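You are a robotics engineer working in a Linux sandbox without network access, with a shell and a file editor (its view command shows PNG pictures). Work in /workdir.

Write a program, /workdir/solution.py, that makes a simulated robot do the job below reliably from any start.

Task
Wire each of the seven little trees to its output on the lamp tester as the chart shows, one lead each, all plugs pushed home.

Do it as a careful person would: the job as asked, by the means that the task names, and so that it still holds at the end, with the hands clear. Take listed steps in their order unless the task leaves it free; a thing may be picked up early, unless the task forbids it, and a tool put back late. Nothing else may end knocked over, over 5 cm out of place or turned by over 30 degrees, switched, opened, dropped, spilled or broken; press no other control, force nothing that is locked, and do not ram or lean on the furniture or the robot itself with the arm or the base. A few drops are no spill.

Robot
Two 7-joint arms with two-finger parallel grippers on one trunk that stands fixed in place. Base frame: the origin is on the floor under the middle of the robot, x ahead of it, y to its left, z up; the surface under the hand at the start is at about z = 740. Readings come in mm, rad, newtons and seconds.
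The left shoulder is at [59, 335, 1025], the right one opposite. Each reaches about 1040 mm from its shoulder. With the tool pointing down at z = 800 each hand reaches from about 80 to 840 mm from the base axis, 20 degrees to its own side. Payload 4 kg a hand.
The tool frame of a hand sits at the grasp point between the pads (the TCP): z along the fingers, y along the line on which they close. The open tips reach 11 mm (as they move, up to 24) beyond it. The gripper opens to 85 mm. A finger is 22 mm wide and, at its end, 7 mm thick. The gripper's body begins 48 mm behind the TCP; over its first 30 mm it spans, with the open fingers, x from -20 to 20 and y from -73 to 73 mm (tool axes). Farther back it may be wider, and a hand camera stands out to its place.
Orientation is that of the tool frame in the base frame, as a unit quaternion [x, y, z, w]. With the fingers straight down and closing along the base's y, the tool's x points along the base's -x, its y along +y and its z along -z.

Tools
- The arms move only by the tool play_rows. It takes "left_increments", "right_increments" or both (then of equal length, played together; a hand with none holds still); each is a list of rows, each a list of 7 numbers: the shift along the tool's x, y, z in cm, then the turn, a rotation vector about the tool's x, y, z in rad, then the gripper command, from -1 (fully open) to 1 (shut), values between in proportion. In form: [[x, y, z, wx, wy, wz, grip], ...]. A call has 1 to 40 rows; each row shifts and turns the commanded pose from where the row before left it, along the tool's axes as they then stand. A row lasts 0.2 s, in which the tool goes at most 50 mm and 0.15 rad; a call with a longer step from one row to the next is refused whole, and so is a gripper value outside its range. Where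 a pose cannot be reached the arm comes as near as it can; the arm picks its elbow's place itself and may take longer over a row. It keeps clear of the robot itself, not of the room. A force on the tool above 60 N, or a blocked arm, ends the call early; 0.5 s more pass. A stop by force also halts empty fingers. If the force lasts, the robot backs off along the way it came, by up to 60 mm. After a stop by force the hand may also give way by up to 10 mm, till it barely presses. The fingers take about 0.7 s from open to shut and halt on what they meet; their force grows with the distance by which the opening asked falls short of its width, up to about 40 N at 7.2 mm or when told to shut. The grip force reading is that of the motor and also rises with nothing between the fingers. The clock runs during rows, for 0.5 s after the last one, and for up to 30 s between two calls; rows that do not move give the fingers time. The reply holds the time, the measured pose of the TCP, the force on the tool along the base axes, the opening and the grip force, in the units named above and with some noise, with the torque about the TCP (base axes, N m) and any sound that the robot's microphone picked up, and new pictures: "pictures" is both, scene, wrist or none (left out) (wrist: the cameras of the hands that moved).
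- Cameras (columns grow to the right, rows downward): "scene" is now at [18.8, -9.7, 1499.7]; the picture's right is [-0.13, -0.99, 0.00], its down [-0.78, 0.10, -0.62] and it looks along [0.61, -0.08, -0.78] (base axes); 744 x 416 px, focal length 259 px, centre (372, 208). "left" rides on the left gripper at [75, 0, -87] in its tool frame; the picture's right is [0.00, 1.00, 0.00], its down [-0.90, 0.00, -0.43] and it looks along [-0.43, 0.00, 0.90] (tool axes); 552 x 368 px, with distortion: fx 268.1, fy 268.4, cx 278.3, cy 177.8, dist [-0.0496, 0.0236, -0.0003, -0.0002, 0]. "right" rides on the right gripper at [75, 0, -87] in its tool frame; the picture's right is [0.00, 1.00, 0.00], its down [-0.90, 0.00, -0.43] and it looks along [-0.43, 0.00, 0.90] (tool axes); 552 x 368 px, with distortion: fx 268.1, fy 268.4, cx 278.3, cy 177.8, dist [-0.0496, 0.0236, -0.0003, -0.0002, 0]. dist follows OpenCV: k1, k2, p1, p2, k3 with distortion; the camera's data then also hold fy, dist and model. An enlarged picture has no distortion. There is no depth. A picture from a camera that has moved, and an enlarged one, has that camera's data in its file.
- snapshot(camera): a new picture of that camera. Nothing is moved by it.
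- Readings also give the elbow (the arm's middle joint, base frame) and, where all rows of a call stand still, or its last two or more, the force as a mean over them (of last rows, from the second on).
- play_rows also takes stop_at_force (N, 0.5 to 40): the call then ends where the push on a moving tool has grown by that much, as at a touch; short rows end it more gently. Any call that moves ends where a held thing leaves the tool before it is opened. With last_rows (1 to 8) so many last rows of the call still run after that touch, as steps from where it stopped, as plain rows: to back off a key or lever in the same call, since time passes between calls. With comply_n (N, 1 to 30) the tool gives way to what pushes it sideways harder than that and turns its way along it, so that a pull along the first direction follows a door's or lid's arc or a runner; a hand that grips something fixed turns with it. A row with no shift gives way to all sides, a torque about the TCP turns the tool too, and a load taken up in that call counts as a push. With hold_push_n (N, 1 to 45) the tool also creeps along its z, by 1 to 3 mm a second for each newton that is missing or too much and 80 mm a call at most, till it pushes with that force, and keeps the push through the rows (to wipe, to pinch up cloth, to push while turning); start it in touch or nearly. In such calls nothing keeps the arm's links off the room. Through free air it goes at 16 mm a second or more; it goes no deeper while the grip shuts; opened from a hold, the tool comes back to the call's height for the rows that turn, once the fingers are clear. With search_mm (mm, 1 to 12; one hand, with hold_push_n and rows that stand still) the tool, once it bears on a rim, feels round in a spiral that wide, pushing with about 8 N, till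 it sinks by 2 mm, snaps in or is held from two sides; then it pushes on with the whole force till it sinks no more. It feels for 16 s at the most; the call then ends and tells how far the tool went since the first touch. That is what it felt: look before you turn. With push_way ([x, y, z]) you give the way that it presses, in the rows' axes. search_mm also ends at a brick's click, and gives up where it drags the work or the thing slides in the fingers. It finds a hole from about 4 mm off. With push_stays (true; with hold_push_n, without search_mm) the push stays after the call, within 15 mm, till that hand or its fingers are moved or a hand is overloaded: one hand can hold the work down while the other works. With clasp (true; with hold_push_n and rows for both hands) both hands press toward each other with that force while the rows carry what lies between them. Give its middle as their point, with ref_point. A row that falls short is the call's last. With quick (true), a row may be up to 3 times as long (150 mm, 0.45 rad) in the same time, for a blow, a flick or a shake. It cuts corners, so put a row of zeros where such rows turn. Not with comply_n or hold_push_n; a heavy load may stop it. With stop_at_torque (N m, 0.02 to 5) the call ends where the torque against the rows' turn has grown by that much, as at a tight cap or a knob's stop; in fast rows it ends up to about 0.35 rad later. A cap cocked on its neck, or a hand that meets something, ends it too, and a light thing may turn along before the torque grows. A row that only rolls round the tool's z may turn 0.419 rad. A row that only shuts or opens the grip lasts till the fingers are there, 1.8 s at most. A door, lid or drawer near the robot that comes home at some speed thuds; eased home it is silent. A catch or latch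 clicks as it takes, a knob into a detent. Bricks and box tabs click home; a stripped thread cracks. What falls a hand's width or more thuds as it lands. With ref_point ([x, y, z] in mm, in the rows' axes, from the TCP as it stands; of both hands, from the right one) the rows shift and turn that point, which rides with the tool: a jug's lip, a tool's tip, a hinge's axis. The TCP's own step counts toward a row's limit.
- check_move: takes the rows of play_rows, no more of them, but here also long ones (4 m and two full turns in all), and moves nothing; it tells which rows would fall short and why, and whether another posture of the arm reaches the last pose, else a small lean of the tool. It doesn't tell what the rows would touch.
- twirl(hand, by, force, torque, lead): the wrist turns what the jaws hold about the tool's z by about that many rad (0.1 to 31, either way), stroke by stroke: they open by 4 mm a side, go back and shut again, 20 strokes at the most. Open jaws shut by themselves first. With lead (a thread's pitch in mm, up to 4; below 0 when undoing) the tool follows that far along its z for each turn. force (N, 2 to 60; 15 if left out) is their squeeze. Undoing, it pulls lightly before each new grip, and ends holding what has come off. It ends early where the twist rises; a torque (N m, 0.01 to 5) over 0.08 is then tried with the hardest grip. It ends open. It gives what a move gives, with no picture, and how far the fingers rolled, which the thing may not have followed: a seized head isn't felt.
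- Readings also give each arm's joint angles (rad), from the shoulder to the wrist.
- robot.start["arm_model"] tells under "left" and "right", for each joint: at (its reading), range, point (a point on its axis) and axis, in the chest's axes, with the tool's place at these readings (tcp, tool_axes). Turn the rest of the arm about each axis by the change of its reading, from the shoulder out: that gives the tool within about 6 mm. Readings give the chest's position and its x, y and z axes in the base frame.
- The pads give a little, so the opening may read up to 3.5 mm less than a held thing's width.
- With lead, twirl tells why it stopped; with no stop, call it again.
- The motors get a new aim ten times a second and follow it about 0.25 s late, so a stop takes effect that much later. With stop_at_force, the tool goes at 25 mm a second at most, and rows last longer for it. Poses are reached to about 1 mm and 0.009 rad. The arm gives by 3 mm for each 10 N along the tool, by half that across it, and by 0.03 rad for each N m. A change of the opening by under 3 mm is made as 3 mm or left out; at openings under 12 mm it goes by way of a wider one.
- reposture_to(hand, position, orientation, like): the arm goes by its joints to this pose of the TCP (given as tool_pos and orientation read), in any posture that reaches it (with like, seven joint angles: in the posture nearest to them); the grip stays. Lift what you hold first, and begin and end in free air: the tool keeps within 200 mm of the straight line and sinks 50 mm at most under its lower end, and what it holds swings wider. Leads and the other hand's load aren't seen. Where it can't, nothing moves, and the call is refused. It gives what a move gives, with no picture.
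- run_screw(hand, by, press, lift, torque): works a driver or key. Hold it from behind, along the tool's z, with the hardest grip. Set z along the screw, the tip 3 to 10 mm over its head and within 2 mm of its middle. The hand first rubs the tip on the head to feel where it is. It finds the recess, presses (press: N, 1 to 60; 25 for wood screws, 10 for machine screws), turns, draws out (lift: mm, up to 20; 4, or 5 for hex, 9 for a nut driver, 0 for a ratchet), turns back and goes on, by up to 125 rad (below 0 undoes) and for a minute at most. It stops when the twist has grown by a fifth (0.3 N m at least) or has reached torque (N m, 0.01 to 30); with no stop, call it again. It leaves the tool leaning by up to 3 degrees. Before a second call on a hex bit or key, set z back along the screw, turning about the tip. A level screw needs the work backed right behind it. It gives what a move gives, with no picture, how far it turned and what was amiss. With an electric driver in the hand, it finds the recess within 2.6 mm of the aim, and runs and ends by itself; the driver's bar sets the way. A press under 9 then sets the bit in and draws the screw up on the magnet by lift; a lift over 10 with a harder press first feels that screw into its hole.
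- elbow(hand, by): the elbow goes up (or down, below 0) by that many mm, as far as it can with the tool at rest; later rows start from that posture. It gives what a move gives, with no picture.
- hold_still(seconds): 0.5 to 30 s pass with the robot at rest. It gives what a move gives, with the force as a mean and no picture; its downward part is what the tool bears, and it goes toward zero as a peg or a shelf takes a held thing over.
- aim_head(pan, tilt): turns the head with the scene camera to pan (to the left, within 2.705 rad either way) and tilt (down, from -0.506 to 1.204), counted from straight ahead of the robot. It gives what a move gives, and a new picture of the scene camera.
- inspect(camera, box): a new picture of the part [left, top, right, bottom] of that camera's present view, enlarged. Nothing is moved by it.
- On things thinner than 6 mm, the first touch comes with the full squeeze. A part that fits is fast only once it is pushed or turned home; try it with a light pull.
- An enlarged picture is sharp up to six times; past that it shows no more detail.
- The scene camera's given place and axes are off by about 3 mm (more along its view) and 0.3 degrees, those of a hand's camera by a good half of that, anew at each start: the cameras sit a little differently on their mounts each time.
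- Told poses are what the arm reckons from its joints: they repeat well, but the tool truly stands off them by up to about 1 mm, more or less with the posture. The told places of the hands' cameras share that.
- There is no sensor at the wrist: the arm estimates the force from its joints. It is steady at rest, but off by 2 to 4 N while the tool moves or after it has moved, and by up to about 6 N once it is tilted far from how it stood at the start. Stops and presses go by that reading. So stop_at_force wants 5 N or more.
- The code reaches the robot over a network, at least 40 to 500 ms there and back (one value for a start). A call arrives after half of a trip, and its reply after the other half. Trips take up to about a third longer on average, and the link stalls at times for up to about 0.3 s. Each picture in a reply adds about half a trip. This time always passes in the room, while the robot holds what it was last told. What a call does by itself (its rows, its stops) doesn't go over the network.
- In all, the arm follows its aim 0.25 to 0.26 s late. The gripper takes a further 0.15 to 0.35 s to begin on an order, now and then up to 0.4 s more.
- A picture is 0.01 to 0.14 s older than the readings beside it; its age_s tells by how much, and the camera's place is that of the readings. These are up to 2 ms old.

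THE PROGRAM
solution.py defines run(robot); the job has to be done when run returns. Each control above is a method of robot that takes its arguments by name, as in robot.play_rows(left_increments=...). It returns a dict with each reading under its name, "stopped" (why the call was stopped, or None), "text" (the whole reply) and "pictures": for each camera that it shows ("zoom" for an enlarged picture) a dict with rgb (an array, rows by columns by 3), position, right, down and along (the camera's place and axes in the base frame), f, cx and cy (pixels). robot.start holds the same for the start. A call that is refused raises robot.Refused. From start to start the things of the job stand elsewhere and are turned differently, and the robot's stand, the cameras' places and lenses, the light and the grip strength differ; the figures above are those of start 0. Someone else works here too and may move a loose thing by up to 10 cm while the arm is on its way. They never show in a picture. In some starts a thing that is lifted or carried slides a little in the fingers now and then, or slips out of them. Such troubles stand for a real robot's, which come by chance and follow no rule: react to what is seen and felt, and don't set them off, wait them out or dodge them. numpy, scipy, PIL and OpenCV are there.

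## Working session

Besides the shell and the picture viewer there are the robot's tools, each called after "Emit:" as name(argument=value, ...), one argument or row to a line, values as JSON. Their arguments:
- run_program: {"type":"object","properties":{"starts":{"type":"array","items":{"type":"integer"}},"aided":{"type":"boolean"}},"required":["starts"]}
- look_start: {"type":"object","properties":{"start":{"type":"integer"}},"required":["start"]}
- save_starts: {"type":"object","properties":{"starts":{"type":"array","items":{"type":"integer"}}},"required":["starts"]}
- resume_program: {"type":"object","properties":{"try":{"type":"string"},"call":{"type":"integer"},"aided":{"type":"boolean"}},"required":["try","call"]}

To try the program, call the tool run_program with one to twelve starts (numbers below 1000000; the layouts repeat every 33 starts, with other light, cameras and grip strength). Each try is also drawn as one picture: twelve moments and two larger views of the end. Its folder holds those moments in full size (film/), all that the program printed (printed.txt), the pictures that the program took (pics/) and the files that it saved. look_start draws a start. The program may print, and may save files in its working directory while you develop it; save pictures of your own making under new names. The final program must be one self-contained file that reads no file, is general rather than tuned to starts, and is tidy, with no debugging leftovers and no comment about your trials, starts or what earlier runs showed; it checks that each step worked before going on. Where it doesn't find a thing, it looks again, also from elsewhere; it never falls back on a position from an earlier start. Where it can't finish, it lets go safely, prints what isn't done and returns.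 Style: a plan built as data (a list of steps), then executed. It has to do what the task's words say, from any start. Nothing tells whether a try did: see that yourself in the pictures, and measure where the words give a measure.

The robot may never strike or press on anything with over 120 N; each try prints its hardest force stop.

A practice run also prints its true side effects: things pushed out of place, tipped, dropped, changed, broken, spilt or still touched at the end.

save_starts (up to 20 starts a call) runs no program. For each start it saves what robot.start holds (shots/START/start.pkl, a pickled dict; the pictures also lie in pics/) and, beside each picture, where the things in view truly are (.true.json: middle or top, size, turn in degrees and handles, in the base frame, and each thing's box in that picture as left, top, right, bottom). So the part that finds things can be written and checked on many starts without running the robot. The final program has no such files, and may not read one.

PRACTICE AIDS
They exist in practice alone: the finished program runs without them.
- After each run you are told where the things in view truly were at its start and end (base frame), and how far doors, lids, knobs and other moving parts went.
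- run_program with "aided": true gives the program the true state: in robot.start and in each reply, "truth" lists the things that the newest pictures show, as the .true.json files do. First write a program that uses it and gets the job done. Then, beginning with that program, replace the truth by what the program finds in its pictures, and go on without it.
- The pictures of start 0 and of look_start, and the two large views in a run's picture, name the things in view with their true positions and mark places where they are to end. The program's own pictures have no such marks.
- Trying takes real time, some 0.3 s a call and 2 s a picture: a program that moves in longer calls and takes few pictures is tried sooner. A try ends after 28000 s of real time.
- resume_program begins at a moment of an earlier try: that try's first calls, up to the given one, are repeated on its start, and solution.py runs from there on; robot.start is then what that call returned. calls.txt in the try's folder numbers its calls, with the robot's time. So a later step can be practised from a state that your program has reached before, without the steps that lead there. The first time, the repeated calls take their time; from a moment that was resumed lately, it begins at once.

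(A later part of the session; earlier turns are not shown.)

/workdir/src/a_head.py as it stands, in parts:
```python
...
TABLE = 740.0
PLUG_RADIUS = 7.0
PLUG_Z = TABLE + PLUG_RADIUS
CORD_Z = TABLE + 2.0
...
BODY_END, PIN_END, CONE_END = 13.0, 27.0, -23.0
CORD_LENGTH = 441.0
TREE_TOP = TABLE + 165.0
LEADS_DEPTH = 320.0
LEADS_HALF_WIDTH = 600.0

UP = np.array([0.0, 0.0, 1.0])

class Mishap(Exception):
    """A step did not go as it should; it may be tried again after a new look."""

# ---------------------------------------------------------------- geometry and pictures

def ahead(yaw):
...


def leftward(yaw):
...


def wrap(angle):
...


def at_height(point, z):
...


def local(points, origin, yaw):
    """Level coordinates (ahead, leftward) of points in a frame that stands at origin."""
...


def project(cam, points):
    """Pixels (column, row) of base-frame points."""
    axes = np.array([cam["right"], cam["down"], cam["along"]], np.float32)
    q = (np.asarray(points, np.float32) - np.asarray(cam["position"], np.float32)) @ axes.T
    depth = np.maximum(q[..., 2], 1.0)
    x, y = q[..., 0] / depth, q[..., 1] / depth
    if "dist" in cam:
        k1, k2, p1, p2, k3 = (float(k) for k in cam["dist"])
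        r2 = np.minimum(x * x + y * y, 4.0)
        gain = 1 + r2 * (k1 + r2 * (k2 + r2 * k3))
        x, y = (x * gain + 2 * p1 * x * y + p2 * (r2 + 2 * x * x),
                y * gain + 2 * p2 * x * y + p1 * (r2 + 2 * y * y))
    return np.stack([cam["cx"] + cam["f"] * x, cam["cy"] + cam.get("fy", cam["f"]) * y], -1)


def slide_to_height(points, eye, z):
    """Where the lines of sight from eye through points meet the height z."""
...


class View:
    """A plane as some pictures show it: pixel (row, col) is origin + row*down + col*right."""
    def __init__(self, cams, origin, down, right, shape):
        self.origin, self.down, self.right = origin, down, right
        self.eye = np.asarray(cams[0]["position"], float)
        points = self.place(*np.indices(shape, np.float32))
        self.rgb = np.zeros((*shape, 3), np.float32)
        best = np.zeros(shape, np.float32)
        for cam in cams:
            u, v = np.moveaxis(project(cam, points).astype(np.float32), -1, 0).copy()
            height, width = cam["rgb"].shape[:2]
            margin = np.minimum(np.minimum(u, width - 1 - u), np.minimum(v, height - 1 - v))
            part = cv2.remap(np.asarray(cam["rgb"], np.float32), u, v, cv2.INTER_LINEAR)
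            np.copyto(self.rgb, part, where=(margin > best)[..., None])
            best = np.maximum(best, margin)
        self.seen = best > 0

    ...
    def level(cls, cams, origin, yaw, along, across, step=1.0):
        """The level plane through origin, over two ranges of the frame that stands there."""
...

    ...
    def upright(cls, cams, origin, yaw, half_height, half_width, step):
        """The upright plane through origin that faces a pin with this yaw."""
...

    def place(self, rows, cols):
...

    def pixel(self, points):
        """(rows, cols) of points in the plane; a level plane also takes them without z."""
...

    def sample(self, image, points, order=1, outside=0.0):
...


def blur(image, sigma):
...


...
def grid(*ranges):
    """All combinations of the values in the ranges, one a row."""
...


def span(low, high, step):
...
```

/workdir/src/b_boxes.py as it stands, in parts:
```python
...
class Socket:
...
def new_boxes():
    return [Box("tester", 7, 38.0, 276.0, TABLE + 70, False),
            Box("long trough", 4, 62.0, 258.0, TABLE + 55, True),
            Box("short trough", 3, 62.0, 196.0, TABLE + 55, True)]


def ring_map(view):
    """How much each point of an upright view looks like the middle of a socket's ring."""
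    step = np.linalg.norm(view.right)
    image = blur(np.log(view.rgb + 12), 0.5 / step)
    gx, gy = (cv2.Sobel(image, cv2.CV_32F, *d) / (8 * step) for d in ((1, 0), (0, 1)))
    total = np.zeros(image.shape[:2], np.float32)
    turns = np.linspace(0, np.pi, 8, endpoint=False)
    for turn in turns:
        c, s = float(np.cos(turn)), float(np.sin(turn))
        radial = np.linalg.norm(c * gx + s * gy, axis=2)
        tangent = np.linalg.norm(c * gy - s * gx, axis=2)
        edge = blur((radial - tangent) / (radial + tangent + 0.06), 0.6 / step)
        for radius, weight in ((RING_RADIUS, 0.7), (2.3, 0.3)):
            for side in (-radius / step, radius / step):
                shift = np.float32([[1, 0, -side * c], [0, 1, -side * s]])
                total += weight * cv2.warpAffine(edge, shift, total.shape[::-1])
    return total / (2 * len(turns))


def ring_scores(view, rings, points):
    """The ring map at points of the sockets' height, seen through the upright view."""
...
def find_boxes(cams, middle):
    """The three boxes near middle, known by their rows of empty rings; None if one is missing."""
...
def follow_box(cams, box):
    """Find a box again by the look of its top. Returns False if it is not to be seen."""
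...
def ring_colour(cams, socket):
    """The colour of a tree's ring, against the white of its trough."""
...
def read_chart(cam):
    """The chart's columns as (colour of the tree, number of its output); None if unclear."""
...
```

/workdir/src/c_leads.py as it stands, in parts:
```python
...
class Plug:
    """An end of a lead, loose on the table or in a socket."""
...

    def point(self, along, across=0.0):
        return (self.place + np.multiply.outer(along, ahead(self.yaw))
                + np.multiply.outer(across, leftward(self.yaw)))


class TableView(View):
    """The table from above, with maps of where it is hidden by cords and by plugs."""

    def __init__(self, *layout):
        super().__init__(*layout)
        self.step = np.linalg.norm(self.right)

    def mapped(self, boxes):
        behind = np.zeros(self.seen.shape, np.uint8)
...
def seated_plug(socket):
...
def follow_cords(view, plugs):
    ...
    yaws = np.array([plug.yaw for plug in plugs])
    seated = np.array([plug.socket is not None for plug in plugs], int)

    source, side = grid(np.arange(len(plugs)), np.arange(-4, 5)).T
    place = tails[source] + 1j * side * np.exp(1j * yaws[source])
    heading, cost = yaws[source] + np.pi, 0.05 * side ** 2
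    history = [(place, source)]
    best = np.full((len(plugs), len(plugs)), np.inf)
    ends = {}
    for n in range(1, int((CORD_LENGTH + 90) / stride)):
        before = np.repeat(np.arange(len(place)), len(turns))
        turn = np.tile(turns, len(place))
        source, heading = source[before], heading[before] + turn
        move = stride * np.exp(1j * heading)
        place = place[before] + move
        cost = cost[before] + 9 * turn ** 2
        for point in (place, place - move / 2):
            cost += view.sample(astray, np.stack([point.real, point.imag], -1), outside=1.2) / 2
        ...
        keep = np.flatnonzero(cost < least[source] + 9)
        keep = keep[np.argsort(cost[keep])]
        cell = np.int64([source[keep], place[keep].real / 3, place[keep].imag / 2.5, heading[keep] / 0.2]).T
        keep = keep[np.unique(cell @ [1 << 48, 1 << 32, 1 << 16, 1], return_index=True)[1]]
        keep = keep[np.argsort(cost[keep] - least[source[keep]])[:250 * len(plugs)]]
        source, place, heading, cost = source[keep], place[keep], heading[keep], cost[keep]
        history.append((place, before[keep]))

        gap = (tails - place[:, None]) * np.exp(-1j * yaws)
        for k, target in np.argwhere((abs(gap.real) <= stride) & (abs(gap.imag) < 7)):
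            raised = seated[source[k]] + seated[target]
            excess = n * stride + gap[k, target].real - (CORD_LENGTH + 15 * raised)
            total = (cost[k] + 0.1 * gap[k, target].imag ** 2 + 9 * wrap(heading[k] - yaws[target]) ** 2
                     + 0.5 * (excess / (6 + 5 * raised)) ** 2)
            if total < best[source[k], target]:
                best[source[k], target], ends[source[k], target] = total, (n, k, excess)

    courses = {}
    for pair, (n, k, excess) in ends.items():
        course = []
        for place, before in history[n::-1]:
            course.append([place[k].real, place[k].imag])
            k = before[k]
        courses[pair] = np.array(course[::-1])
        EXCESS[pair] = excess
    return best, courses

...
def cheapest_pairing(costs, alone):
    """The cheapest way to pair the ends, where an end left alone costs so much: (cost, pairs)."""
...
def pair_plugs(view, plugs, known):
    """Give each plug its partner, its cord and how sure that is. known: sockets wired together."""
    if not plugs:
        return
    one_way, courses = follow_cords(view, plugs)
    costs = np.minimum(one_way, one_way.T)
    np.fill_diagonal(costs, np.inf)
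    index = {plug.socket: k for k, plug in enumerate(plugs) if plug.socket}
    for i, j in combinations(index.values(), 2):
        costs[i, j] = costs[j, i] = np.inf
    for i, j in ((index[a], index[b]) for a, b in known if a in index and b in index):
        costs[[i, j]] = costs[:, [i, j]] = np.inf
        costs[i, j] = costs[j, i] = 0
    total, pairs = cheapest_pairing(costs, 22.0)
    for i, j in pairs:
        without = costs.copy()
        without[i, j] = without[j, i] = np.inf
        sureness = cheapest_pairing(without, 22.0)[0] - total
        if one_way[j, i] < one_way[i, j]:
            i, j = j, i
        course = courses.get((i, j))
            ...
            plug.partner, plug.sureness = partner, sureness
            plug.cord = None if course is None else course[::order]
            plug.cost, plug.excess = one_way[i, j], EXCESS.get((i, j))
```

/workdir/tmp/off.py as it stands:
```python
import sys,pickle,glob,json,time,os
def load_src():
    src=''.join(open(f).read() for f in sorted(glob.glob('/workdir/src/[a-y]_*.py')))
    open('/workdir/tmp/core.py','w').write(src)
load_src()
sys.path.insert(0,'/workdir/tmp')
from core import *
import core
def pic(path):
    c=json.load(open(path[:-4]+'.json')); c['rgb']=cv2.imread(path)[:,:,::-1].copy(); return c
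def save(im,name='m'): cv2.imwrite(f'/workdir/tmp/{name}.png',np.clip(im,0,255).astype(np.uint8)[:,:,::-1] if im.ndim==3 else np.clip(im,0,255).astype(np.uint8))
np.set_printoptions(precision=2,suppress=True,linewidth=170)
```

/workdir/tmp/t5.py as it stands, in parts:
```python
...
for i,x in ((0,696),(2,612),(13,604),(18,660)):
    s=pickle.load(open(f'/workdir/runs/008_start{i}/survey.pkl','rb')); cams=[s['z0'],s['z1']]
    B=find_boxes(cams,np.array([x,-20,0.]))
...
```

View /workdir/tmp/m.png

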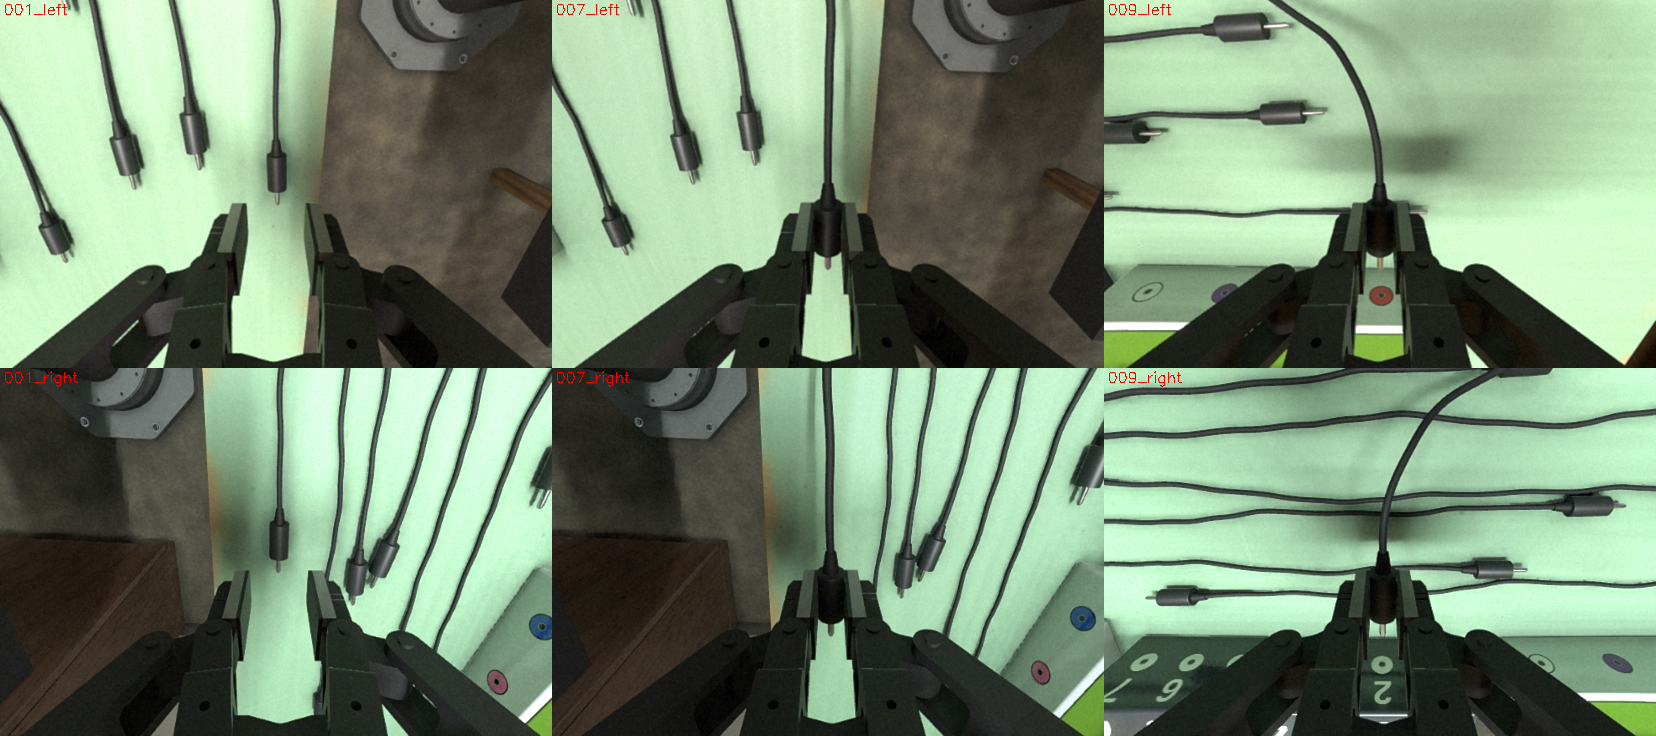

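```bash
cd /workdir && python - <<'E'
p='src/c_leads.py'; s=open(p).read()
s=s.replace('''    def __init__(self, *layout):
        super().__init__(*layout)
        self.step = np.linalg.norm(self.right)

''','')
s=s.replace('''    ends = {}
    for n in range''','''    ends = {}
    for n in range''')
s=s.replace('''        gap = (tails - place[:, None])''','''        if n * stride < CORD_LENGTH:
            for k in np.flatnonzero(cost == least[source]):
                if view.sample(astray, np.array([[place[k].real, place[k].imag]]), outside=1.2) < 0.5 > cost[k] / n:
                    ends[source[k], None] = n, k, 0
        gap = (tails - place[:, None])''')
s=s.replace('''        courses[pair] = np.array(course[::-1])
''','''        courses[pair] = slide_to_height(np.insert(course[::-1], 2, view.origin[2], 1), view.eye, CORD_Z)
''')
s=s.replace('''    total, pairs = cheapest_pairing(costs, 22.0)
''','''    for k, plug in enumerate(plugs):
        plug.cord = courses.get((k, None), plug.point([CONE_END]))
    total, pairs = cheapest_pairing(costs, 22.0)
''')
s=s.replace('''            plug.cord = None if course is None else course[::order]
''','''            if one_way[i, j] < 44:
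                plug.cord = course[::order]
''')
s=s.replace("point(self, along, across=0.0)","point(self, along, across=0.0)")
open(p,'w').write(s)
p='src/a_head.py'; s=open(p).read()
s=s.replace('''        self.eye = np.asarray(cams[0]["position"], float)
''','''        self.step = np.linalg.norm(right)
        self.eye = np.asarray(cams[0]["position"], float)
''')
s=s.replace('''UP = np.array''','''# The hands. Heights are those of the grasp point between the pads.
FINGER_TIPS, FINGER_WIDTH, FINGER_THICKNESS = 24.0, 22.0, 7.0
GRASP_Z = TABLE + FINGER_TIPS + 1.0
CARRY_Z = TABLE + 78.0
HOVER_Z = TABLE + 110.0
GRIP_AT = -3.5
OPEN, SHUT = 21.0, 0.0

UP = np.array''')
open(p,'w').write(s)
p='src/b_boxes.py'; s=open(p).read()
s=s.replace("    step = np.linalg.norm(view.right)\n","    step = view.step\n")
open(p,'w').write(s)
E
cat > src/d_hands.py <<'E'
# ---------------------------------------------------------------- the hands

FINGERS_DOWN = np.diag([-1.0, 1.0, -1.0])

# Points on the outside of a hand and its camera, in the tool frame.
HULL = np.concatenate(
    [grid([-x, 0, x], [-y, 0, y], [z]) for z, x, y in (
        (24, 11, 18), (16, 11, 21), (3, 11, 22), (-10, 11, 23), (-18, 13, 35), (-27, 14, 47),
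        (-38, 16, 54), (-48, 20, 60), (-68, 20, 66), (-90, 36, 45), (-130, 36, 45))]
    + [grid([55, 95], [-25, 25], [-70, -105])])


@dataclass(frozen=True)
class Pose:
    """A place of the tool. Its camera is behind it; lean rolls it about the way ahead."""
    place: np.ndarray
    yaw: float
    lean: float = 0.0
    pitch: float = 0.0

    @property
    def axes(self):
        return Rotation.from_euler("ZXY", [self.yaw, self.lean, self.pitch]).as_matrix() @ FINGERS_DOWN

    def moved(self, forward=0.0, left=0.0, up=0.0):
        return replace(self, place=self.place + forward * ahead(self.yaw) + left * leftward(self.yaw) + up * UP)

    def at(self, z):
        return replace(self, place=at_height(self.place, z))

    def hull(self):
        return self.place + HULL @ self.axes.T

    def clear_of(self, boxes, margin=3.0):
        return not any(box.holds(self.hull(), margin).any() for box in boxes)

    def steps_to(self, goal, stride):
        start, end = (np.array([*p.place, p.yaw, p.lean, p.pitch]) for p in (self, goal))
        change = end - start
        count = int(max(np.linalg.norm(change[:3]) / stride, np.linalg.norm(change[3:]) / 0.14)) + 1
        return [Pose(v[:3], *v[3:]) for v in np.linspace(start, end, count + 1)[1:]]


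class Hand:
    """An arm with its gripper and camera."""

    def __init__(self, robot, name):
        self.robot, self.name = robot, name
        self.side = 1 if name == "left" else -1
        self.shoulder = np.array([59.0, 335.0 * self.side, 1025.0])
        self.home = Pose(np.array([380.0, 470.0 * self.side, 990.0]), self.side * np.pi / 2)
        self.reply = robot.start
        self.opening = self.width
        self.camera_shift = 0.0
        self.bias = np.zeros(3)

    def own_yaw(self, yaw):
        """The same yaw, counted within the range through which this wrist turns."""
        middle = 1.96 * self.side
        return middle + wrap(yaw - middle)

    def reaches(self, pose):
        wrist = pose.place - 310 * pose.axes[:, 2]
        return (258 < np.linalg.norm(wrist - self.shoulder) < 722
                and -0.42 < self.side * self.own_yaw(pose.yaw) < 4.3)

    @property
    def pose(self):
        axes = Rotation.from_quat(self.reply[f"{self.name}_orientation"]).as_matrix()
        yaw, lean, pitch = Rotation.from_matrix(axes @ FINGERS_DOWN).as_euler("ZXY")
        return Pose(np.array(self.reply[f"{self.name}_tool_pos"], float), self.own_yaw(yaw), lean, pitch)

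    @property
    def width(self):
        return self.reply[f"{self.name}_grip_width"]

    @property
    def holds(self):
        return self.opening == SHUT and self.width > 1.5

    @property
    def holds_plug(self):
        return self.opening == SHUT and 12.3 < self.width < 15.0

    @property
    def camera(self):
        cam = self.reply["pictures"][self.name]
        return {**cam, "position": cam["position"] + self.camera_shift * np.asarray(cam["right"])}

    def rows(self, goals, stride, rest):
        grip = 1 - 2 * min(self.opening, 85) / 85
        path = [self.pose]
        for goal in goals:
            path += path[-1].steps_to(replace(goal, yaw=self.own_yaw(goal.yaw)), stride)
        return [[*(a.axes.T @ (b.place - a.place) / 10).tolist(),
                 *Rotation.from_matrix(a.axes.T @ b.axes).as_rotvec().tolist(), grip]
                for a, b in zip(path, path[1:])] + [[0.0] * 6 + [grip]] * rest

    def play(self, rows, look=False, **options):
        """Play rows; returns why they were stopped, or None."""
        for first in range(0, len(rows), 40):
            pictures = "wrist" if look and first + 40 >= len(rows) else "none"
            self.reply = self.robot.play_rows(**{f"{self.name}_increments": rows[first:first + 40]},
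                                              pictures=pictures, **options)
            if self.reply["stopped"]:
                break
        return self.reply["stopped"]

    def move(self, *goals, stride=45.0, look=False):
        """Go through free air by way of these poses, and make sure of arriving."""
        stopped = self.play(self.rows(goals, stride, rest=1), look)
        if stopped:
            raise Mishap(f"the {self.name} hand was stopped: {stopped}")
        if (np.linalg.norm(self.pose.place - goals[-1].place) > 5
                or np.linalg.norm(self.pose.axes - goals[-1].axes) > 0.08):
            raise Mishap(f"the {self.name} hand fell short of its aim")

    def feel(self, *goals, force=6.0):
        """Go slowly by way of these poses; returns whether a touch ended the move."""
        return bool(self.play(self.rows(goals, 5.0, rest=0), stop_at_force=force))

    def set_opening(self, opening):
        self.opening = opening
        self.play(self.rows([], 0, rest=2))

    def push(self, force, search=None):
        """Push straight ahead; returns whether a plug was heard to snap home."""
        options = {"search_mm": search} if search else {}
        self.play(self.rows([], 0, rest=10), hold_push_n=force, push_way=[-1, 0, 0], **options)
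        return any("heard" in line and "snap" in line for line in self.reply["text"].splitlines())

    def park(self):
        """Rise along the fingers, clear of the trees, and go out of the head camera's view."""
        pose = self.pose
        if np.linalg.norm(pose.place - self.home.place) > 10:
            rise = max(0.0, HOVER_Z - pose.place[2])
            out = replace(pose, place=pose.place - rise * pose.axes[:, 2])
            over = replace(out, place=at_height(out.place - [40, 0, 0], max(out.place[2], TREE_TOP + 45)))
            self.move(out, over, self.home)


def held_plug(hand):
    """How far the plug in a hand sits ahead of the grasp point, as its camera sees it.

    The fingers centre the plug, so the camera's sideways error is also taken from this.
    """
    pose, cam = hand.pose, hand.camera
    x, y, z = pose.axes.T
    step, back, half = 0.25, 10.0, 20.0
    view = View([cam], pose.place + (GRASP_Z - PLUG_Z) * z + back * x - half * y, -step * x, step * y, (220, 161))
    image = np.log(view.rgb.mean(2) + 25)
    strip = image[:, 20:-20]
    likeness = cv2.matchTemplate(image, np.ascontiguousarray(strip[:, ::-1]), cv2.TM_CCOEFF_NORMED)[0]
    off = (likeness.argmax() - 20) * step / 2
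    hand.camera_shift -= off
    beside_pin = abs(abs(np.arange(161) * step - half - off) - 4.2) < 1.1
    rise = np.gradient(ndimage.gaussian_filter1d(image[:, beside_pin].mean(1), 3))
    return rise.argmax() * step - back - 18.3


def find_socket(hand, socket):
    """Where the hand's camera sees this socket, by the empty rings of its box."""
    box = socket.box
    guess = socket.place + hand.bias
    view = View.upright([hand.camera], guess, box.yaw, 24, 95, 0.5)
    rings = ring_map(view)
    empty = np.array([box.socket(k) - socket.place for k in range(box.count)
                      if k not in box.filled and abs(k - socket.index) * box.pitch < 80])
    shifts = grid(span(-10, 10, 0.5), span(-10, 10, 0.25)) @ np.array([ahead(box.yaw), leftward(box.yaw)])
    scores = ring_scores(view, rings, guess + shifts[:, None] + empty).clip(0)
    best = (scores ** 2).sum(1).argmax()
    LOG("rings", scores[best], shifts[best])
    if scores[best].max() < 0.27:
        raise Mishap(f"{socket} is not where it was")
    return guess + shifts[best]


E
cat > src/e_choices.py <<'E'
# ---------------------------------------------------------------- what to take, and how

@dataclass
class Scene:
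    """What one look of the head camera showed."""
    boxes: list
    view: TableView
    plugs: list

    def seated(self, socket):
        return next(plug for plug in self.plugs if plug.socket == socket)

    def others(self, plug):
        """The other leads as level points with their radius, and the far end of this one."""
        parts = [np.zeros((0, 3))]
        for other in self.plugs:
            if other is not plug:
                parts.append(np.c_[other.point(span(-22, 26, 4))[:, :2], [4, 4, 4] + [7] * 6 + [5, 2, 2, 2]])
                cord = other.cord[:-12] if other is plug.partner else other.cord
                if other.partner is not plug or other is plug.partner:
                    cord = np.concatenate([cord, (cord[1:] + cord[:-1]) / 2])
                    parts.append(np.c_[cord[:, :2], np.full(len(cord), 2.0)])
        return np.concatenate(parts)

    def depth(self, points):
        """How far points lie in front of the row of boxes."""
        return np.mean([box.place[0] for box in self.boxes]) - np.asarray(points)[..., 0]


def room_for_fingers(others, place, yaw, opening):
    """The gap between fingers that come down here and the nearest of the other things."""
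    beyond = abs(local(others, place, yaw)) - [FINGER_WIDTH / 2, opening / 2 + FINGER_THICKNESS]
    return np.min(beyond.max(1) - others[:, 2], initial=50.0)


@dataclass
class Grasp:
    """The fingers come down at landing along the plug, and from there slide to its body."""
    hand: Hand
    plug: Plug
    landing: float
    opening: float
    backs_out: bool
    cost: float


def plan_grasp(scene, plug, hand):
    """How this hand can take a loose plug without catching another cord; None if it cannot."""
    others = scene.others(plug)
    along, across = local(others, plug.place, plug.yaw).T
    crossings = along[abs(across) < 6]

    def crossed(low, high):
        return bool(((crossings > low) & (crossings < high)).any())

    def possible(along):
        pose = Pose(at_height(plug.point(along), GRASP_Z), plug.yaw)
        return hand.reaches(pose) and hand.reaches(pose.at(HOVER_Z)) and pose.clear_of(scene.boxes)

    options = []
    for landing, opening, usable, cost in ((GRIP_AT, OPEN, True, 0), (-36, 13, not crossed(-28, -12), 25),
                                           (41, 3, not crossed(12, 32), 30)):
        room = room_for_fingers(others, plug.point(landing), plug.yaw, opening)
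        if usable and room > -2 and possible(landing) and possible(GRIP_AT):
            backs_out = landing <= GRIP_AT and crossed(-14, 30)
            options.append(Grasp(hand, plug, landing, opening, backs_out, cost + 20 * max(0.0, 2 - room)))
    return min(options, key=lambda grasp: grasp.cost, default=None)


def seated_pose(place, yaw, lean, forward=-GRIP_AT):
    """The pose of a hand whose plug, held so far ahead, is home in a socket at this place."""
    pose = Pose(place - (BODY_END + forward) * ahead(yaw), yaw, lean)
    return replace(pose, place=pose.place - (GRASP_Z - PLUG_Z) * pose.axes[:, 2])


def plan_lean(hand, socket, filled):
    """The least lean with which this hand reaches a socket between the plugs; None if there is none."""
    box = socket.box
    neighbours = np.array([box.socket(k) - BODY_END * ahead(box.yaw) for k in filled if k != socket.index])
    for lean in -hand.side * span(0, 0.75, 0.05):
        pose = seated_pose(socket.place, box.yaw, lean)
        if hand.reaches(pose.moved(12)):
            gaps = np.linalg.norm(pose.hull()[:, None] - neighbours.reshape(-1, 3), axis=2)
            return lean if np.all(gaps > PLUG_RADIUS + 4) else None
    return None


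def trailing_end(plug, socket):
    """Where a plug's partner will lie once the plug is in this socket, and the slack between them."""
    anchor = socket.place - 75 * ahead(socket.box.yaw)
    way = (plug.partner.place - anchor) * [1, 1, 0]
    slack = CORD_LENGTH - 35 - np.linalg.norm(way)
    if slack > 0:
        return Plug(plug.partner.place, plug.partner.yaw), slack
    return Plug(plug.partner.place + slack * way / np.linalg.norm(way), np.arctan2(way[1], way[0])), 0.0


def choose_first_plug(scene, hands, sockets):
    """The best (grasp, socket) with which to begin a connection; None if no plug can be taken."""
    left, right = sorted(sockets, key=lambda socket: -socket.place[1])
    options = []
    for plug in (plug for plug in scene.plugs if plug.socket is None):
        for hand, socket, other in ((hands[0], left, hands[1]), (hands[1], right, hands[0])):
            grasp = plan_grasp(scene, plug, hand)
            if grasp is None or plan_lean(hand, socket, socket.box.filled) is None:
                continue
            cost = grasp.cost + np.mean(scene.depth(plug.cord))
            if plug.partner is None:
                cost += 250
            else:
                end, slack = trailing_end(plug, socket)
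                room = room_for_fingers(scene.others(plug), end.place, end.yaw, OPEN) if slack else 0.0
                cost += 0.5 * slack + 4 * max(0.0, -room)
                cost += 150 * (not other.reaches(Pose(at_height(end.place, HOVER_Z), end.yaw)))
            options.append((cost, grasp, socket))
    return min(options, key=lambda option: option[0])[1:] if options else None


def choose_grasp(scene, hands, plug, socket=None):
    """The best grasp of this plug, by a hand that also reaches the socket; None if there is none."""
    options = []
    for hand in hands:
        grasp = plan_grasp(scene, plug, hand)
        lean = plan_lean(hand, socket, socket.box.filled) if socket else 0.0
        if grasp and lean is not None:
            options.append((grasp.cost + 60 * abs(lean) + 20 * abs(hand.own_yaw(plug.yaw)), grasp))
    return min(options, key=lambda option: option[0])[1] if options else None


def choose_spot(scene, plug, hands):
    """A free spot on the table, away from where this plug lay, that all these hands reach."""
    others = cKDTree(np.r_[scene.others(plug)[:, :2], [[0.0, 0.0]]])
    anchor = plug.cord[-1] if plug.partner and plug.partner.socket else plug.cord[len(plug.cord) * 2 // 3]
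    front = scene.depth(np.zeros(3))
    spots = grid(front - span(70, 250, 15), span(-500, 500, 15), [PLUG_Z])
    ways = spots - anchor
    yaws = np.arctan2(ways[:, 1], ways[:, 0])
    axes = spots[:, None] + span(-45, 30, 15)[:, None] * np.stack([np.cos(yaws), np.sin(yaws), 0 * yaws], -1)[:, None]
    room = others.query(axes[..., :2])[0].min(1)
    free = ndimage.distance_transform_edt(scene.view.on_table) * scene.view.step
    edge = scene.view.sample(free, axes).min(1)
    reach, travel = np.linalg.norm(ways, axis=1), np.linalg.norm(spots - plug.place, axis=1)
    costs = 8 * (35 - room).clip(0) + 8 * (35 - edge).clip(0) + 0.3 * travel + 0.5 * abs(reach - 330)
    costs += 1000 * ((travel < 60) | (reach > CORD_LENGTH - 50))
    for k in np.argsort(costs):
        pose = Pose(at_height(spots[k], GRASP_Z), yaws[k])
        if all(hand.reaches(pose) and hand.reaches(pose.at(HOVER_Z)) for hand in hands) and pose.clear_of(scene.boxes, 15):
            return pose
    raise Mishap("there is no free spot on the table")


def choose_tug(scene, hands, plug, towards_plug):
    """Where to pinch a plug's cord and where to pull it: (hand, from, to); None if nowhere.

    The pull draws out the plug itself, or with towards_plug the cord's other end.
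    """
    others, options = scene.others(plug), []
    cord = plug.cord[::-1] if towards_plug else plug.cord
    for k in range(4, len(cord) - 14):
        way, pull = cord[k + 2] - cord[k - 2], cord[k + 11] - cord[k]
        for hand in hands:
            for yaw in np.arctan2(way[1], way[0]) + np.array([0, np.pi]):
                start = Pose(at_height(cord[k], GRASP_Z), yaw)
                end = replace(start, place=start.place + pull)
                room = room_for_fingers(others, start.place, yaw, 14)
                if room > 0 and all(hand.reaches(pose) and hand.reaches(pose.at(HOVER_Z))
                                    and pose.clear_of(scene.boxes, 8) for pose in (start, end)):
                    options.append((k + 3 * max(0.0, 6 - room) + abs(hand.own_yaw(yaw)), hand, start, end))
    return min(options, key=lambda option: option[0])[1:] if options else None


E
cat > src/f_job.py <<'E'
# ---------------------------------------------------------------- the work

class Bench:
    """The robot at the bench, with what it knows of the things there."""

    def __init__(self, robot):
        self.robot = robot
        self.hands = [Hand(robot, "left"), Hand(robot, "right")]
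        self.head = self.middle = self.boxes = self.scene = None
        self.wired = []

    # ---- looking

    def zoom(self, depths, heights, widths):
        """An enlarged head picture of a region, given from the middle of the row of boxes."""
        points = np.array([self.middle + [x, y, z] for x, z in zip(depths, heights) for y in widths])
        pixels = project(self.head, points).clip(0, self.head["rgb"].shape[1::-1])
        box = [int(v) for v in (*pixels.min(0), *pixels.max(0))]
        return self.robot.inspect(camera="scene", box=box)["pictures"]["zoom"]

    def table_pictures(self):
        return [self.zoom((-300, 100), (TABLE, TABLE + 70), widths) for widths in ((-20, 560), (-560, 20))]

    def find_things(self):
        """Find the boxes and read the chart. Returns the (tree's socket, output) pairs."""
        for hand in self.hands:
            hand.opening = OPEN
            hand.park()
        for pan, tilt in ((0, 0.85), (0.15, 0.75), (-0.15, 0.95), (0.4, 0.85), (-0.4, 0.85)):
            self.head = self.robot.aim_head(pan=pan, tilt=tilt)["pictures"]["scene"]
            view = View.level([self.head], TROUGH_TOP * UP, 0.0, (350, 950), (-700, 700), 4.0)
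            red, green, blue = np.moveaxis(view.rgb, -1, 0)
            lawn = view.place(*np.nonzero((green > 2 * blue) & (green > 1.15 * red) & (green > 50)))
            if len(lawn) < 100:
                continue
            self.middle = np.array([np.percentile(lawn[:, 0], 5), np.percentile(lawn[:, 1], [2, 98]).mean(), 0])
            cams = self.table_pictures()
            self.boxes = find_boxes(cams, self.middle)
            chart = read_chart(self.zoom((130, 330), (TABLE + 20, TABLE + 390), (-300, 300)))
            if self.boxes and chart:
                tester, *troughs = self.boxes
                trees = [Socket(box, k) for box in troughs for k in range(box.count)]
                unlike = [[np.linalg.norm(ring_colour(cams, tree) - colour) for colour, _ in chart] for tree in trees]
                return [(trees[t], Socket(tester, chart[c][1] - 1)) for t, c in zip(*linear_sum_assignment(unlike))]
        raise Mishap("the boxes and the chart were not found")

    def survey(self):
        """With the hands out of the way, see where the boxes and all leads are now."""
        for hand in self.hands:
            hand.park()
        cams = self.table_pictures()
        for box in self.boxes:
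            if not follow_box(cams, box):
                raise Mishap(f"the {box.name} is not to be seen")
        view = TableView.level(cams, at_height(self.middle, PLUG_Z), 0.0,
                               (-LEADS_DEPTH, 120), (-LEADS_HALF_WIDTH, LEADS_HALF_WIDTH)).mapped(self.boxes)
        seated = [seated_plug(Socket(box, k)) for box in self.boxes for k in sorted(box.filled)]
        shown = [slide_to_height(plug.place, view.eye, PLUG_Z) for plug in seated]
        plugs = seated + [plug for plug in view.plugs()
                          if all(np.linalg.norm(plug.place - place) > 18 for place in shown)]
        pair_plugs(view, plugs, self.wired)
        self.scene = Scene(self.boxes, view, plugs)
        return self.scene

    def hover(self, hand, pose):
        """Look at the table from above this pose."""
        above = pose.at(HOVER_Z).moved(-10)
        for _ in range(8):
            if above.clear_of(self.boxes, 8):
                break
            above = above.moved(up=12)
        hand.move(above.at(TREE_TOP + 35), above, look=True)
        return TableView.level([hand.camera], at_height(pose.place, PLUG_Z), pose.yaw,
                               (-75, 50), (-60, 60), 0.5).mapped(self.boxes)

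    # ---- handling plugs and cords

    def take(self, grasp):
        """Take a loose plug by its body and lift it."""
        hand, seen = grasp.hand, grasp.plug
        hand.opening = grasp.opening
        view = self.hover(hand, Pose(seen.place + hand.bias, seen.yaw))
        near = [plug for plug in view.plugs() if np.linalg.norm(plug.place - seen.place - hand.bias) < 11
                and abs(wrap(plug.yaw - seen.yaw)) < 0.6]
        if not near:
            raise Mishap("the plug is not where it was")
        plug = near[0]
        LOG("hover", plug.place - seen.place, wrap(plug.yaw - seen.yaw), plug.fit, plug.pin)
        hand.bias = (hand.bias + plug.place - seen.place) / 2

        grip = Pose(at_height(plug.point(GRIP_AT), GRASP_Z), plug.yaw)
        landing = grip.moved(grasp.landing - GRIP_AT)
        hand.move(landing.at(hand.pose.place[2] - 25), landing.moved(up=20))
        if hand.feel(landing) and hand.pose.place[2] > GRASP_Z + 1.5:
            raise Mishap("the fingers came down on something")
        if grasp.landing != GRIP_AT:
            hand.set_opening(OPEN)
            if hand.feel(grip, force=8):
                raise Mishap("the fingers could not slide to the plug")
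        hand.set_opening(SHUT)
        if not hand.holds_plug:
            raise Mishap("the fingers did not close on the plug alone")
        grip = grip.moved(-28 if grasp.backs_out else 0)
        hand.move(grip, grip.at(CARRY_Z), stride=15)

    def carry(self, hand, goal):
        """Carry a plug to a pose, passing well in front of the boxes."""
        start, end = hand.pose, replace(goal.at(CARRY_Z), yaw=hand.own_yaw(goal.yaw))
        for back in span(0, 160, 20):
            way = [replace(pose, place=pose.place - [back * share, 0, 0])
                   for pose, share in ((start, 1.0), (end, 0.5))] + [end]
            path = [step for a, b in zip([start] + way, way) for step in a.steps_to(b, 20)]
            if all(step.clear_of(self.boxes, 0) and step.moved(25).clear_of(self.boxes, 0) for step in path[back > 0:]):
                break
        hand.move(*way, stride=28)
        hand.move(goal, stride=12, look=True)
        if not hand.holds_plug:
            raise Mishap("the plug slipped")

    def lay_down(self, hand, spot):
        self.carry(hand, spot.moved(up=22))
        hand.feel(spot)
        hand.set_opening(OPEN)

    def plug_in(self, hand, socket):
        """Push the plug in this hand home into a socket, and let go of it."""
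        yaw, lean = socket.box.yaw, plan_lean(hand, socket, socket.box.filled)
        self.carry(hand, seated_pose(socket.place + hand.bias, yaw, lean).moved(-42))
        forward = held_plug(hand)
        LOG("held", forward, hand.camera_shift, "lean", lean)
        if abs(forward + GRIP_AT) > 5:
            raise Mishap("the plug has slid in the fingers")
        home = seated_pose(find_socket(hand, socket), yaw, lean, forward)
        hand.move(home.moved(-30), home.moved(BODY_END - PIN_END - 4), stride=8)
        for force, search in ((30, 5), (40, None)):
            snapped = hand.push(force, search)
            short = local(home.place, hand.pose.place, yaw)[0]
            LOG("push", snapped, local(hand.pose.place, home.place, yaw), hand.pose.place[2] - home.place[2])
            if snapped or short > 9:
                break
        if not snapped:
            hand.move(hand.pose.moved(-30), stride=8)
            raise Mishap(f"the plug did not snap into {socket}")
        socket.box.filled.add(socket.index)
        hand.set_opening(OPEN)

    def tug(self, plug, towards_plug=False):
        """Pull a lead a little way by its cord, to bring an end of it out into the open."""
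        choice = choose_tug(self.scene, self.hands, plug, towards_plug)
        if choice is None:
            raise Mishap("the cord cannot be pinched anywhere")
        hand, start, end = choice
        hand.opening = 14.0
        view = self.hover(hand, replace(start, place=start.place + hand.bias))
        piece = plug.cord[np.linalg.norm(plug.cord - at_height(start.place, CORD_Z), axis=1) < 30]
        shifts = hand.bias + span(-7, 7, 0.5)[:, None] * leftward(start.yaw)
        cover = view.sample(blur(view.cords * view.grey, 3), slide_to_height(piece + shifts[:, None], view.eye, PLUG_Z))
        if cover.mean(1).max() < 0.3:
            raise Mishap("the cord is not where it was")
        start = replace(start, place=start.place + shifts[cover.mean(1).argmax()])
        hand.move(start.at(hand.pose.place[2] - 25), start.moved(up=20))
        hand.feel(start.moved(up=-3))
        hand.move(hand.pose.moved(up=0.7))
        hand.set_opening(SHUT)
        if not 1.0 < hand.width < 5.5:
            raise Mishap("the fingers did not close on one cord")
        hand.feel(start.moved(up=4), end.moved(up=4), force=8)
        hand.set_opening(14.0)

    def let_go(self):
        """Bring the hands to rest, with what they held laid on the table."""
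        for hand in self.hands:
            if hand.holds and hand.pose.place[2] > GRASP_Z + 8:
                low = replace(hand.pose, lean=0.0, pitch=0.0).at(CARRY_Z)
                while not low.at(GRASP_Z).clear_of(self.boxes, 45):
                    low = replace(low, place=low.place - [15, 0, 0])
                hand.play(hand.rows([low, low.at(GRASP_Z + 25)], 20, rest=0))
                hand.feel(low.at(GRASP_Z))
            if hand.opening == SHUT:
                hand.set_opening(OPEN)
            try:
                hand.park()
            except Mishap:
                hand.robot.hold_still(seconds=0.5)

    # ---- the steps of the plan

    def begin_lead(self, sockets):
        """Put a plug of an unused lead into one of these sockets; returns whether it is in."""
        scene = self.survey()
        choice = choose_first_plug(scene, self.hands, sockets)
        if choice is None:
            loose = [plug for plug in scene.plugs if plug.socket is None]
            if not loose:
                raise Mishap("no loose plug is to be seen")
            self.free(min(loose, key=lambda plug: plug.partner is None), sockets[0])
            return False
        grasp, socket = choice
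        LOG("first", socket, grasp.hand.name, grasp.plug.place, grasp.plug.yaw, grasp.landing, grasp.cost)
        self.take(grasp)
        self.plug_in(grasp.hand, socket)
        return True

    def finish_lead(self, sockets):
        """Put the other plug of the begun lead into the empty one of these sockets."""
        begun, socket = sorted(sockets, key=lambda socket: not socket.filled)
        scene = self.survey()
        plug = scene.seated(begun).partner
        if plug is None:
            self.tug(scene.seated(begun), towards_plug=True)
            return False
        grasp = choose_grasp(scene, self.hands, plug, socket)
        LOG("second", socket, plug.place, plug.yaw, plug.sureness, grasp and (grasp.hand.name, grasp.landing, grasp.cost))
        if grasp is None or plug.sureness < 6:
            self.free(plug, socket)
            return False
        self.take(grasp)
        self.plug_in(grasp.hand, socket)
        self.wired.append(sockets)
        return True

    def free(self, plug, socket):
        """Bring a plug to where it lies in the open, and in reach of a hand that reaches the socket."""
        grasp = choose_grasp(self.scene, self.hands, plug)
        LOG("free", plug.place, grasp and grasp.hand.name)
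        if grasp is None:
            self.tug(plug)
            return
        leans = {hand: plan_lean(hand, socket, socket.box.filled) for hand in self.hands}
        taker = min(self.hands, key=lambda hand: np.inf if leans[hand] is None else abs(leans[hand]))
        spot = choose_spot(self.scene, plug, {grasp.hand, taker})
        self.take(grasp)
        self.lay_down(grasp.hand, spot)


@dataclass
class Step:
    text: str
    action: callable
    sockets: tuple


def make_plan(bench, connections):
    """Two steps for each tree. Long spans go first, since their loops cover least of the table,
    but no output is filled while that would bar the hand from another."""
    def open_to_own_hand(pair, filled):
        tree, output = pair
        hand = bench.hands[0 if output.place[1] > tree.place[1] else 1]
        return plan_lean(hand, output, filled) is not None

    plan, filled = [], set()
    waiting = sorted(connections, key=lambda pair: -np.linalg.norm(pair[0].place - pair[1].place))
    while waiting:
        pair = min(waiting, key=lambda pair: sum(
            not open_to_own_hand(other, filled | {pair[1].index}) for other in waiting if other != pair))
        waiting.remove(pair)
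        filled.add(pair[1].index)
        name = f"the lead from {pair[0]} to output {pair[1].index + 1}"
        plan += [Step(f"first plug of {name}", bench.begin_lead, pair),
                 Step(f"second plug of {name}", bench.finish_lead, pair)]
    return plan


def carry_out(bench, step):
    """Try a step until it has worked; returns whether it has."""
    for _ in range(TRIES):
        try:
            if step.action(step.sockets):
                return True
        except (Mishap, bench.robot.Refused) as trouble:
            print(f"{step.text}: {trouble}")
            bench.let_go()
    return False


def run(robot):
    bench = Bench(robot)
    try:
        plan = make_plan(bench, bench.find_things())
    except (Mishap, robot.Refused) as trouble:
        print(f"Nothing is wired: {trouble}")
        return
    while plan and carry_out(bench, plan[0]):
        plan.pop(0)
    bench.let_go()
    for step in plan:
        print(f"Not done: {step.text}")
    if not plan:
        print("All seven trees are wired.")
E
sed -i 's/^TREE_TOP = TABLE + 165.0/TROUGH_TOP, TREE_TOP = TABLE + 55.0, TABLE + 165.0/; s/^OPEN, SHUT = 21.0, 0.0/OPEN, SHUT = 21.0, 0.0\nTRIES = 8/' src/a_head.py
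sed -i 's/TABLE + 55, True/TROUGH_TOP, True/' src/b_boxes.py
cat > src/z_debug.py <<'E'


# ======== development only
import pickle, time, traceback
np.set_printoptions(precision=2, suppress=True, linewidth=170)
_STATE = {"n": 0, "t": 0.0, "s": 0}
def LOG(*a):
    with open("log.txt", "a") as f:
        print(f"#{_STATE['n']} {_STATE['t']:.0f}s", *[round(float(v), 2) if isinstance(v, (float, np.floating)) else v for v in a], file=f)
_print = print
def print(*a, **k):
    if "file" not in k:
        LOG("!!", *a)
        a = (f"#{_STATE['n']}",) + tuple(str(v).replace(" of the lead from socket", "").replace(" of the", "")[:170] for v in a)
    _print(*a, **k)

class _Spy:
    def __init__(s, robot):
        s.robot, s.start, s.Refused = robot, robot.start, robot.Refused
    def __getattr__(s, name):
        def call(**k):
            r = getattr(s.robot, name)(**k)
            _STATE["n"] += 1
            _STATE["t"] = r.get("t", _STATE["t"])
            if name == "play_rows":
                h = "left" if "left_increments" in k else "right"
                extra = [l for l in r["text"].split("\n") if not l.startswith(("left_", "right_", "chest", "head", "t:", "left joints", "right joints", "stops so", "stopped"))]
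                with open("moves.txt", "a") as f:
                    _print(_STATE["n"], r["t"], h[0], len(k[h + "_increments"]), r[h + "_tool_pos"], r[h + "_force"], r[h + "_grip_width"], r["stopped"] or "", *extra, file=f)
            return r
        return call

def _draw(view, plugs):
    im = np.ascontiguousarray(np.clip(view.rgb, 0, 255).astype(np.uint8))
    cols = [(255,0,0),(0,0,255),(255,0,255),(255,140,0),(0,200,255),(255,255,0),(140,0,200),(255,255,255)] * 4
    px = lambda p: tuple(int(round(v)) for v in view.pixel(slide_to_height(p, view.eye, PLUG_Z)[:2])[::-1])
    done, n = set(), 0
    for k, p in enumerate(plugs):
        if p.cord is not None and id(p) not in done:
            done.add(id(p.partner)); cv2.polylines(im, [np.int32([px(q) for q in p.cord])], False, cols[n], 1, cv2.LINE_AA); n += 1
        cv2.line(im, px(p.point(0.)), px(p.point(34.)), (255,60,60), 1, cv2.LINE_AA); cv2.circle(im, px(p.place), 2, (0,255,0), -1)
        if not p.socket: cv2.putText(im, "%.0f" % p.sureness, px(p.point(20.) + [14, 10, 0]), 0, .4, (0,0,120), 1, cv2.LINE_AA)
    return im

_survey, _pictures = Bench.survey, Bench.table_pictures
def _table_pictures(self):
    self.cams = _pictures(self)
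    return self.cams
def _survey2(self):
    t = time.process_time()
    scene = _survey(self)
    im = _draw(scene.view, scene.plugs)
    cv2.putText(im, "#%d" % _STATE["n"], (5, 25), 0, .8, (255, 0, 0), 2)
    cv2.imwrite("sv%03d.jpg" % _STATE["n"], im[:, :, ::-1])
    pickle.dump(dict(cams=self.cams, boxes=[dict(vars(b)) for b in self.boxes], middle=self.middle, head=self.head,
                     wired=[[(self.boxes.index(s.box), s.index) for s in w] for w in self.wired],
                     hands=[(h.bias, h.camera_shift) for h in self.hands]), open("sv%03d.pkl" % _STATE["n"], "wb"))
    LOG("survey", len(scene.plugs), *[(b.place[:2].round(1).tolist(), round(float(np.degrees(b.yaw)), 1)) for b in self.boxes], "cpu", time.process_time() - t)
    return scene
Bench.survey, Bench.table_pictures = _survey2, _table_pictures

_run, _plan = run, make_plan
def make_plan(bench, connections):
    plan = _plan(bench, connections)
    LOG("plan", [s.sockets[1].index + 1 for s in plan[::2]])
    return plan[:STEPS]
def run(robot):
    try:
        _run(_Spy(robot))
    except Exception:
        LOG(traceback.format_exc()); _print(traceback.format_exc()[-600:])
E
cat > build.sh <<'E'
#!/bin/bash
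# build.sh [steps]  -> development build
cd /workdir; cat src/[a-z]_*.py > solution.py; echo "STEPS = ${1:-99}" >> solution.py; python -m pyflakes solution.py 2>/dev/null; python -c "import ast;ast.parse(open('solution.py').read())"
E
chmod +x build.sh; ./build.sh 4
cat >> tmp/off.py <<'E'
core.LOG=print
E
cd tmp; cat > t6.py <<'E'
from off import *
class R:
    start=pickle.load(open('/workdir/shots/0/start.pkl','rb'))
for i,x in ((0,696),(1,664),(2,612),(7,652),(13,604),(18,660)):
    s=pickle.load(open(f'/workdir/runs/008_start{i}/survey.pkl','rb')); cams=[s['z0'],s['z1']]
    b=Bench(R); b.middle=np.array([x,-20,0.]); b.boxes=find_boxes(cams,b.middle)
    for h in b.hands: h.park=lambda:None
    b.table_pictures=lambda:cams
    T,L,S=b.boxes; con=[(Socket(bx,k),Socket(T,n-1)) for (bx,k),n in zip([(L,0),(L,1),(L,2),(L,3),(S,0),(S,1),(S,2)],[2,4,1,6,3,7,5])]
    t=time.time(); plan=make_plan(b,con); t1=time.time(); sc=b.survey(); t2=time.time()
    g,so=choose_first_plug(sc,b.hands,plan[0].sockets); t3=time.time()
    print(i,[p.sockets[1].index+1 for p in plan[::2]],[[plan_lean(h,Socket(T,k),set()) for k in (0,2,4,6)] for h in b.hands].__repr__().replace('np.float64',''))
    print('  ',so,g.hand.name,g.plug.place,g.landing,g.cost,[(lambda g:g and g.landing)(choose_grasp(sc,b.hands,p)) for p in sc.plugs])
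    p=sc.plugs[0]; sp=choose_spot(sc,p,b.hands[:1]); t4=time.time(); tg=choose_tug(sc,b.hands,p,False); t5=time.time()
    print('   %.2f %.2f %.2f %.2f %.2f'%(t1-t,t2-t1,t3-t2,t4-t3,t5-t4),p.place,sp.place,tg[1].place,tg[2].place)
for f in ('a1','a2','a3'):
    r=pickle.load(open(f'/workdir/runs/005_start0/{f}.pkl','rb'))
    for n in ('left','right'):
        h=Hand(R,n); h.reply=r; print(f,n,held_plug(h),h.camera_shift)
        if f=='a3':
            s=pickle.load(open(f'/workdir/runs/008_start0/survey.pkl','rb')); B=find_boxes([s['z0'],s['z1']],np.array([696,-20,0.]))
            print(find_socket(h,Socket(B[1],0) if n=='left' else Socket(B[0],1)))
E
python t6.py
```

```text
0 [4, 2, 5, 3, 1, 7, 6] [[(-0.0), (-0.15000000000000002), (-0.4), (-0.65)], [(0.15000000000000002), (0.0), (0.0), (0.0)]]
   socket 2 of the long trough left [635.25 318.25 747.  ] -3.5 0.0 [-3.5, 41, 41, -36, -3.5, -36, -3.5, -3.5, -3.5, -3.5, None, -3.5, -3.5, None]
   0.07 0.62 0.05 0.07 0.03 [457.55 257.1  747.  ] [469.32 325.   765.  ] [460.63 207.45 765.  ] [461.47 130.27 765.  ]
1 [4, 2, 5, 6, 3, 7, 1] [[(-0.0), (-0.0), (-0.0), (-0.2)], [(0.0), (0.0), (0.0), (0.0)]]
   socket 2 of the long trough left [577.4  145.95 747.  ] -3.5 0.0 [-3.5, -3.5, -3.5, -3.5, -36, 41, None, -3.5, -3.5, -3.5, -3.5, None, None, -36]
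   0.02 0.69 0.04 0.08 0.03 [416.   287.75 747.  ] [502.21 325.   765.  ] [415.51 238.5  765.  ] [414.81 161.09 765.  ]
2 [4, 2, 5, 6, 3, 7, 1] [[(-0.0), (-0.0), (-0.0), (-0.2)], [(0.0), (0.0), (0.0), (0.0)]]
   socket 4 of the tester right [ 513.55 -151.55  747.  ] -3.5 0.0 [-3.5, 41, -3.5, 41, -3.5, -3.5, -3.5, -3.5, None, 41, -3.5, None, -3.5, -3.5]
   0.02 0.93 0.07 0.09 0.03 [478.4 403.  747. ] [406.97 415.   765.  ] [469.68 357.25 765.  ] [461.23 280.52 765.  ]
7 [4, 2, 5, 6, 3, 1, 7] [[(-0.0), (-0.0), (-0.15000000000000002), (-0.35000000000000003)], [(0.0), (0.0), (0.0), (0.0)]]
   socket 2 of the long trough left [584.55 161.   747.  ] -3.5 0.0 [None, -36, -3.5, -3.5, -36, 41, 41, -3.5, None, None, -3.5, None, -3.5]
   0.03 0.95 0.04 0.06 0.02 [485.5    8.75 747.  ] [543.35  40.   765.  ] [535.02 -26.52 765.  ] [582.93 -84.98 765.  ]
13 [4, 2, 5, 6, 3, 1, 7] [[(-0.0), (-0.0), (-0.0), (-0.05)], [(0.0), (0.0), (0.0), (0.0)]]
   socket 2 of the long trough left [541.55 339.8  747.  ] -3.5 0.0 [None, -36, 41, -3.5, -36, -3.5, -3.5, -36, -3.5, -3.5, -3.5, -3.5, None, -3.5]Traceback (most recent call last):
  File "/workdir/tmp/t6.py", line 15, in <module>
    print('   %.2f %.2f %.2f %.2f %.2f'%(t1-t,t2-t1,t3-t2,t4-t3,t5-t4),p.place,sp.place,tg[1].place,tg[2].place)
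                                                                                        ~~^^^
TypeError: 'NoneType' object is not subscriptable
```

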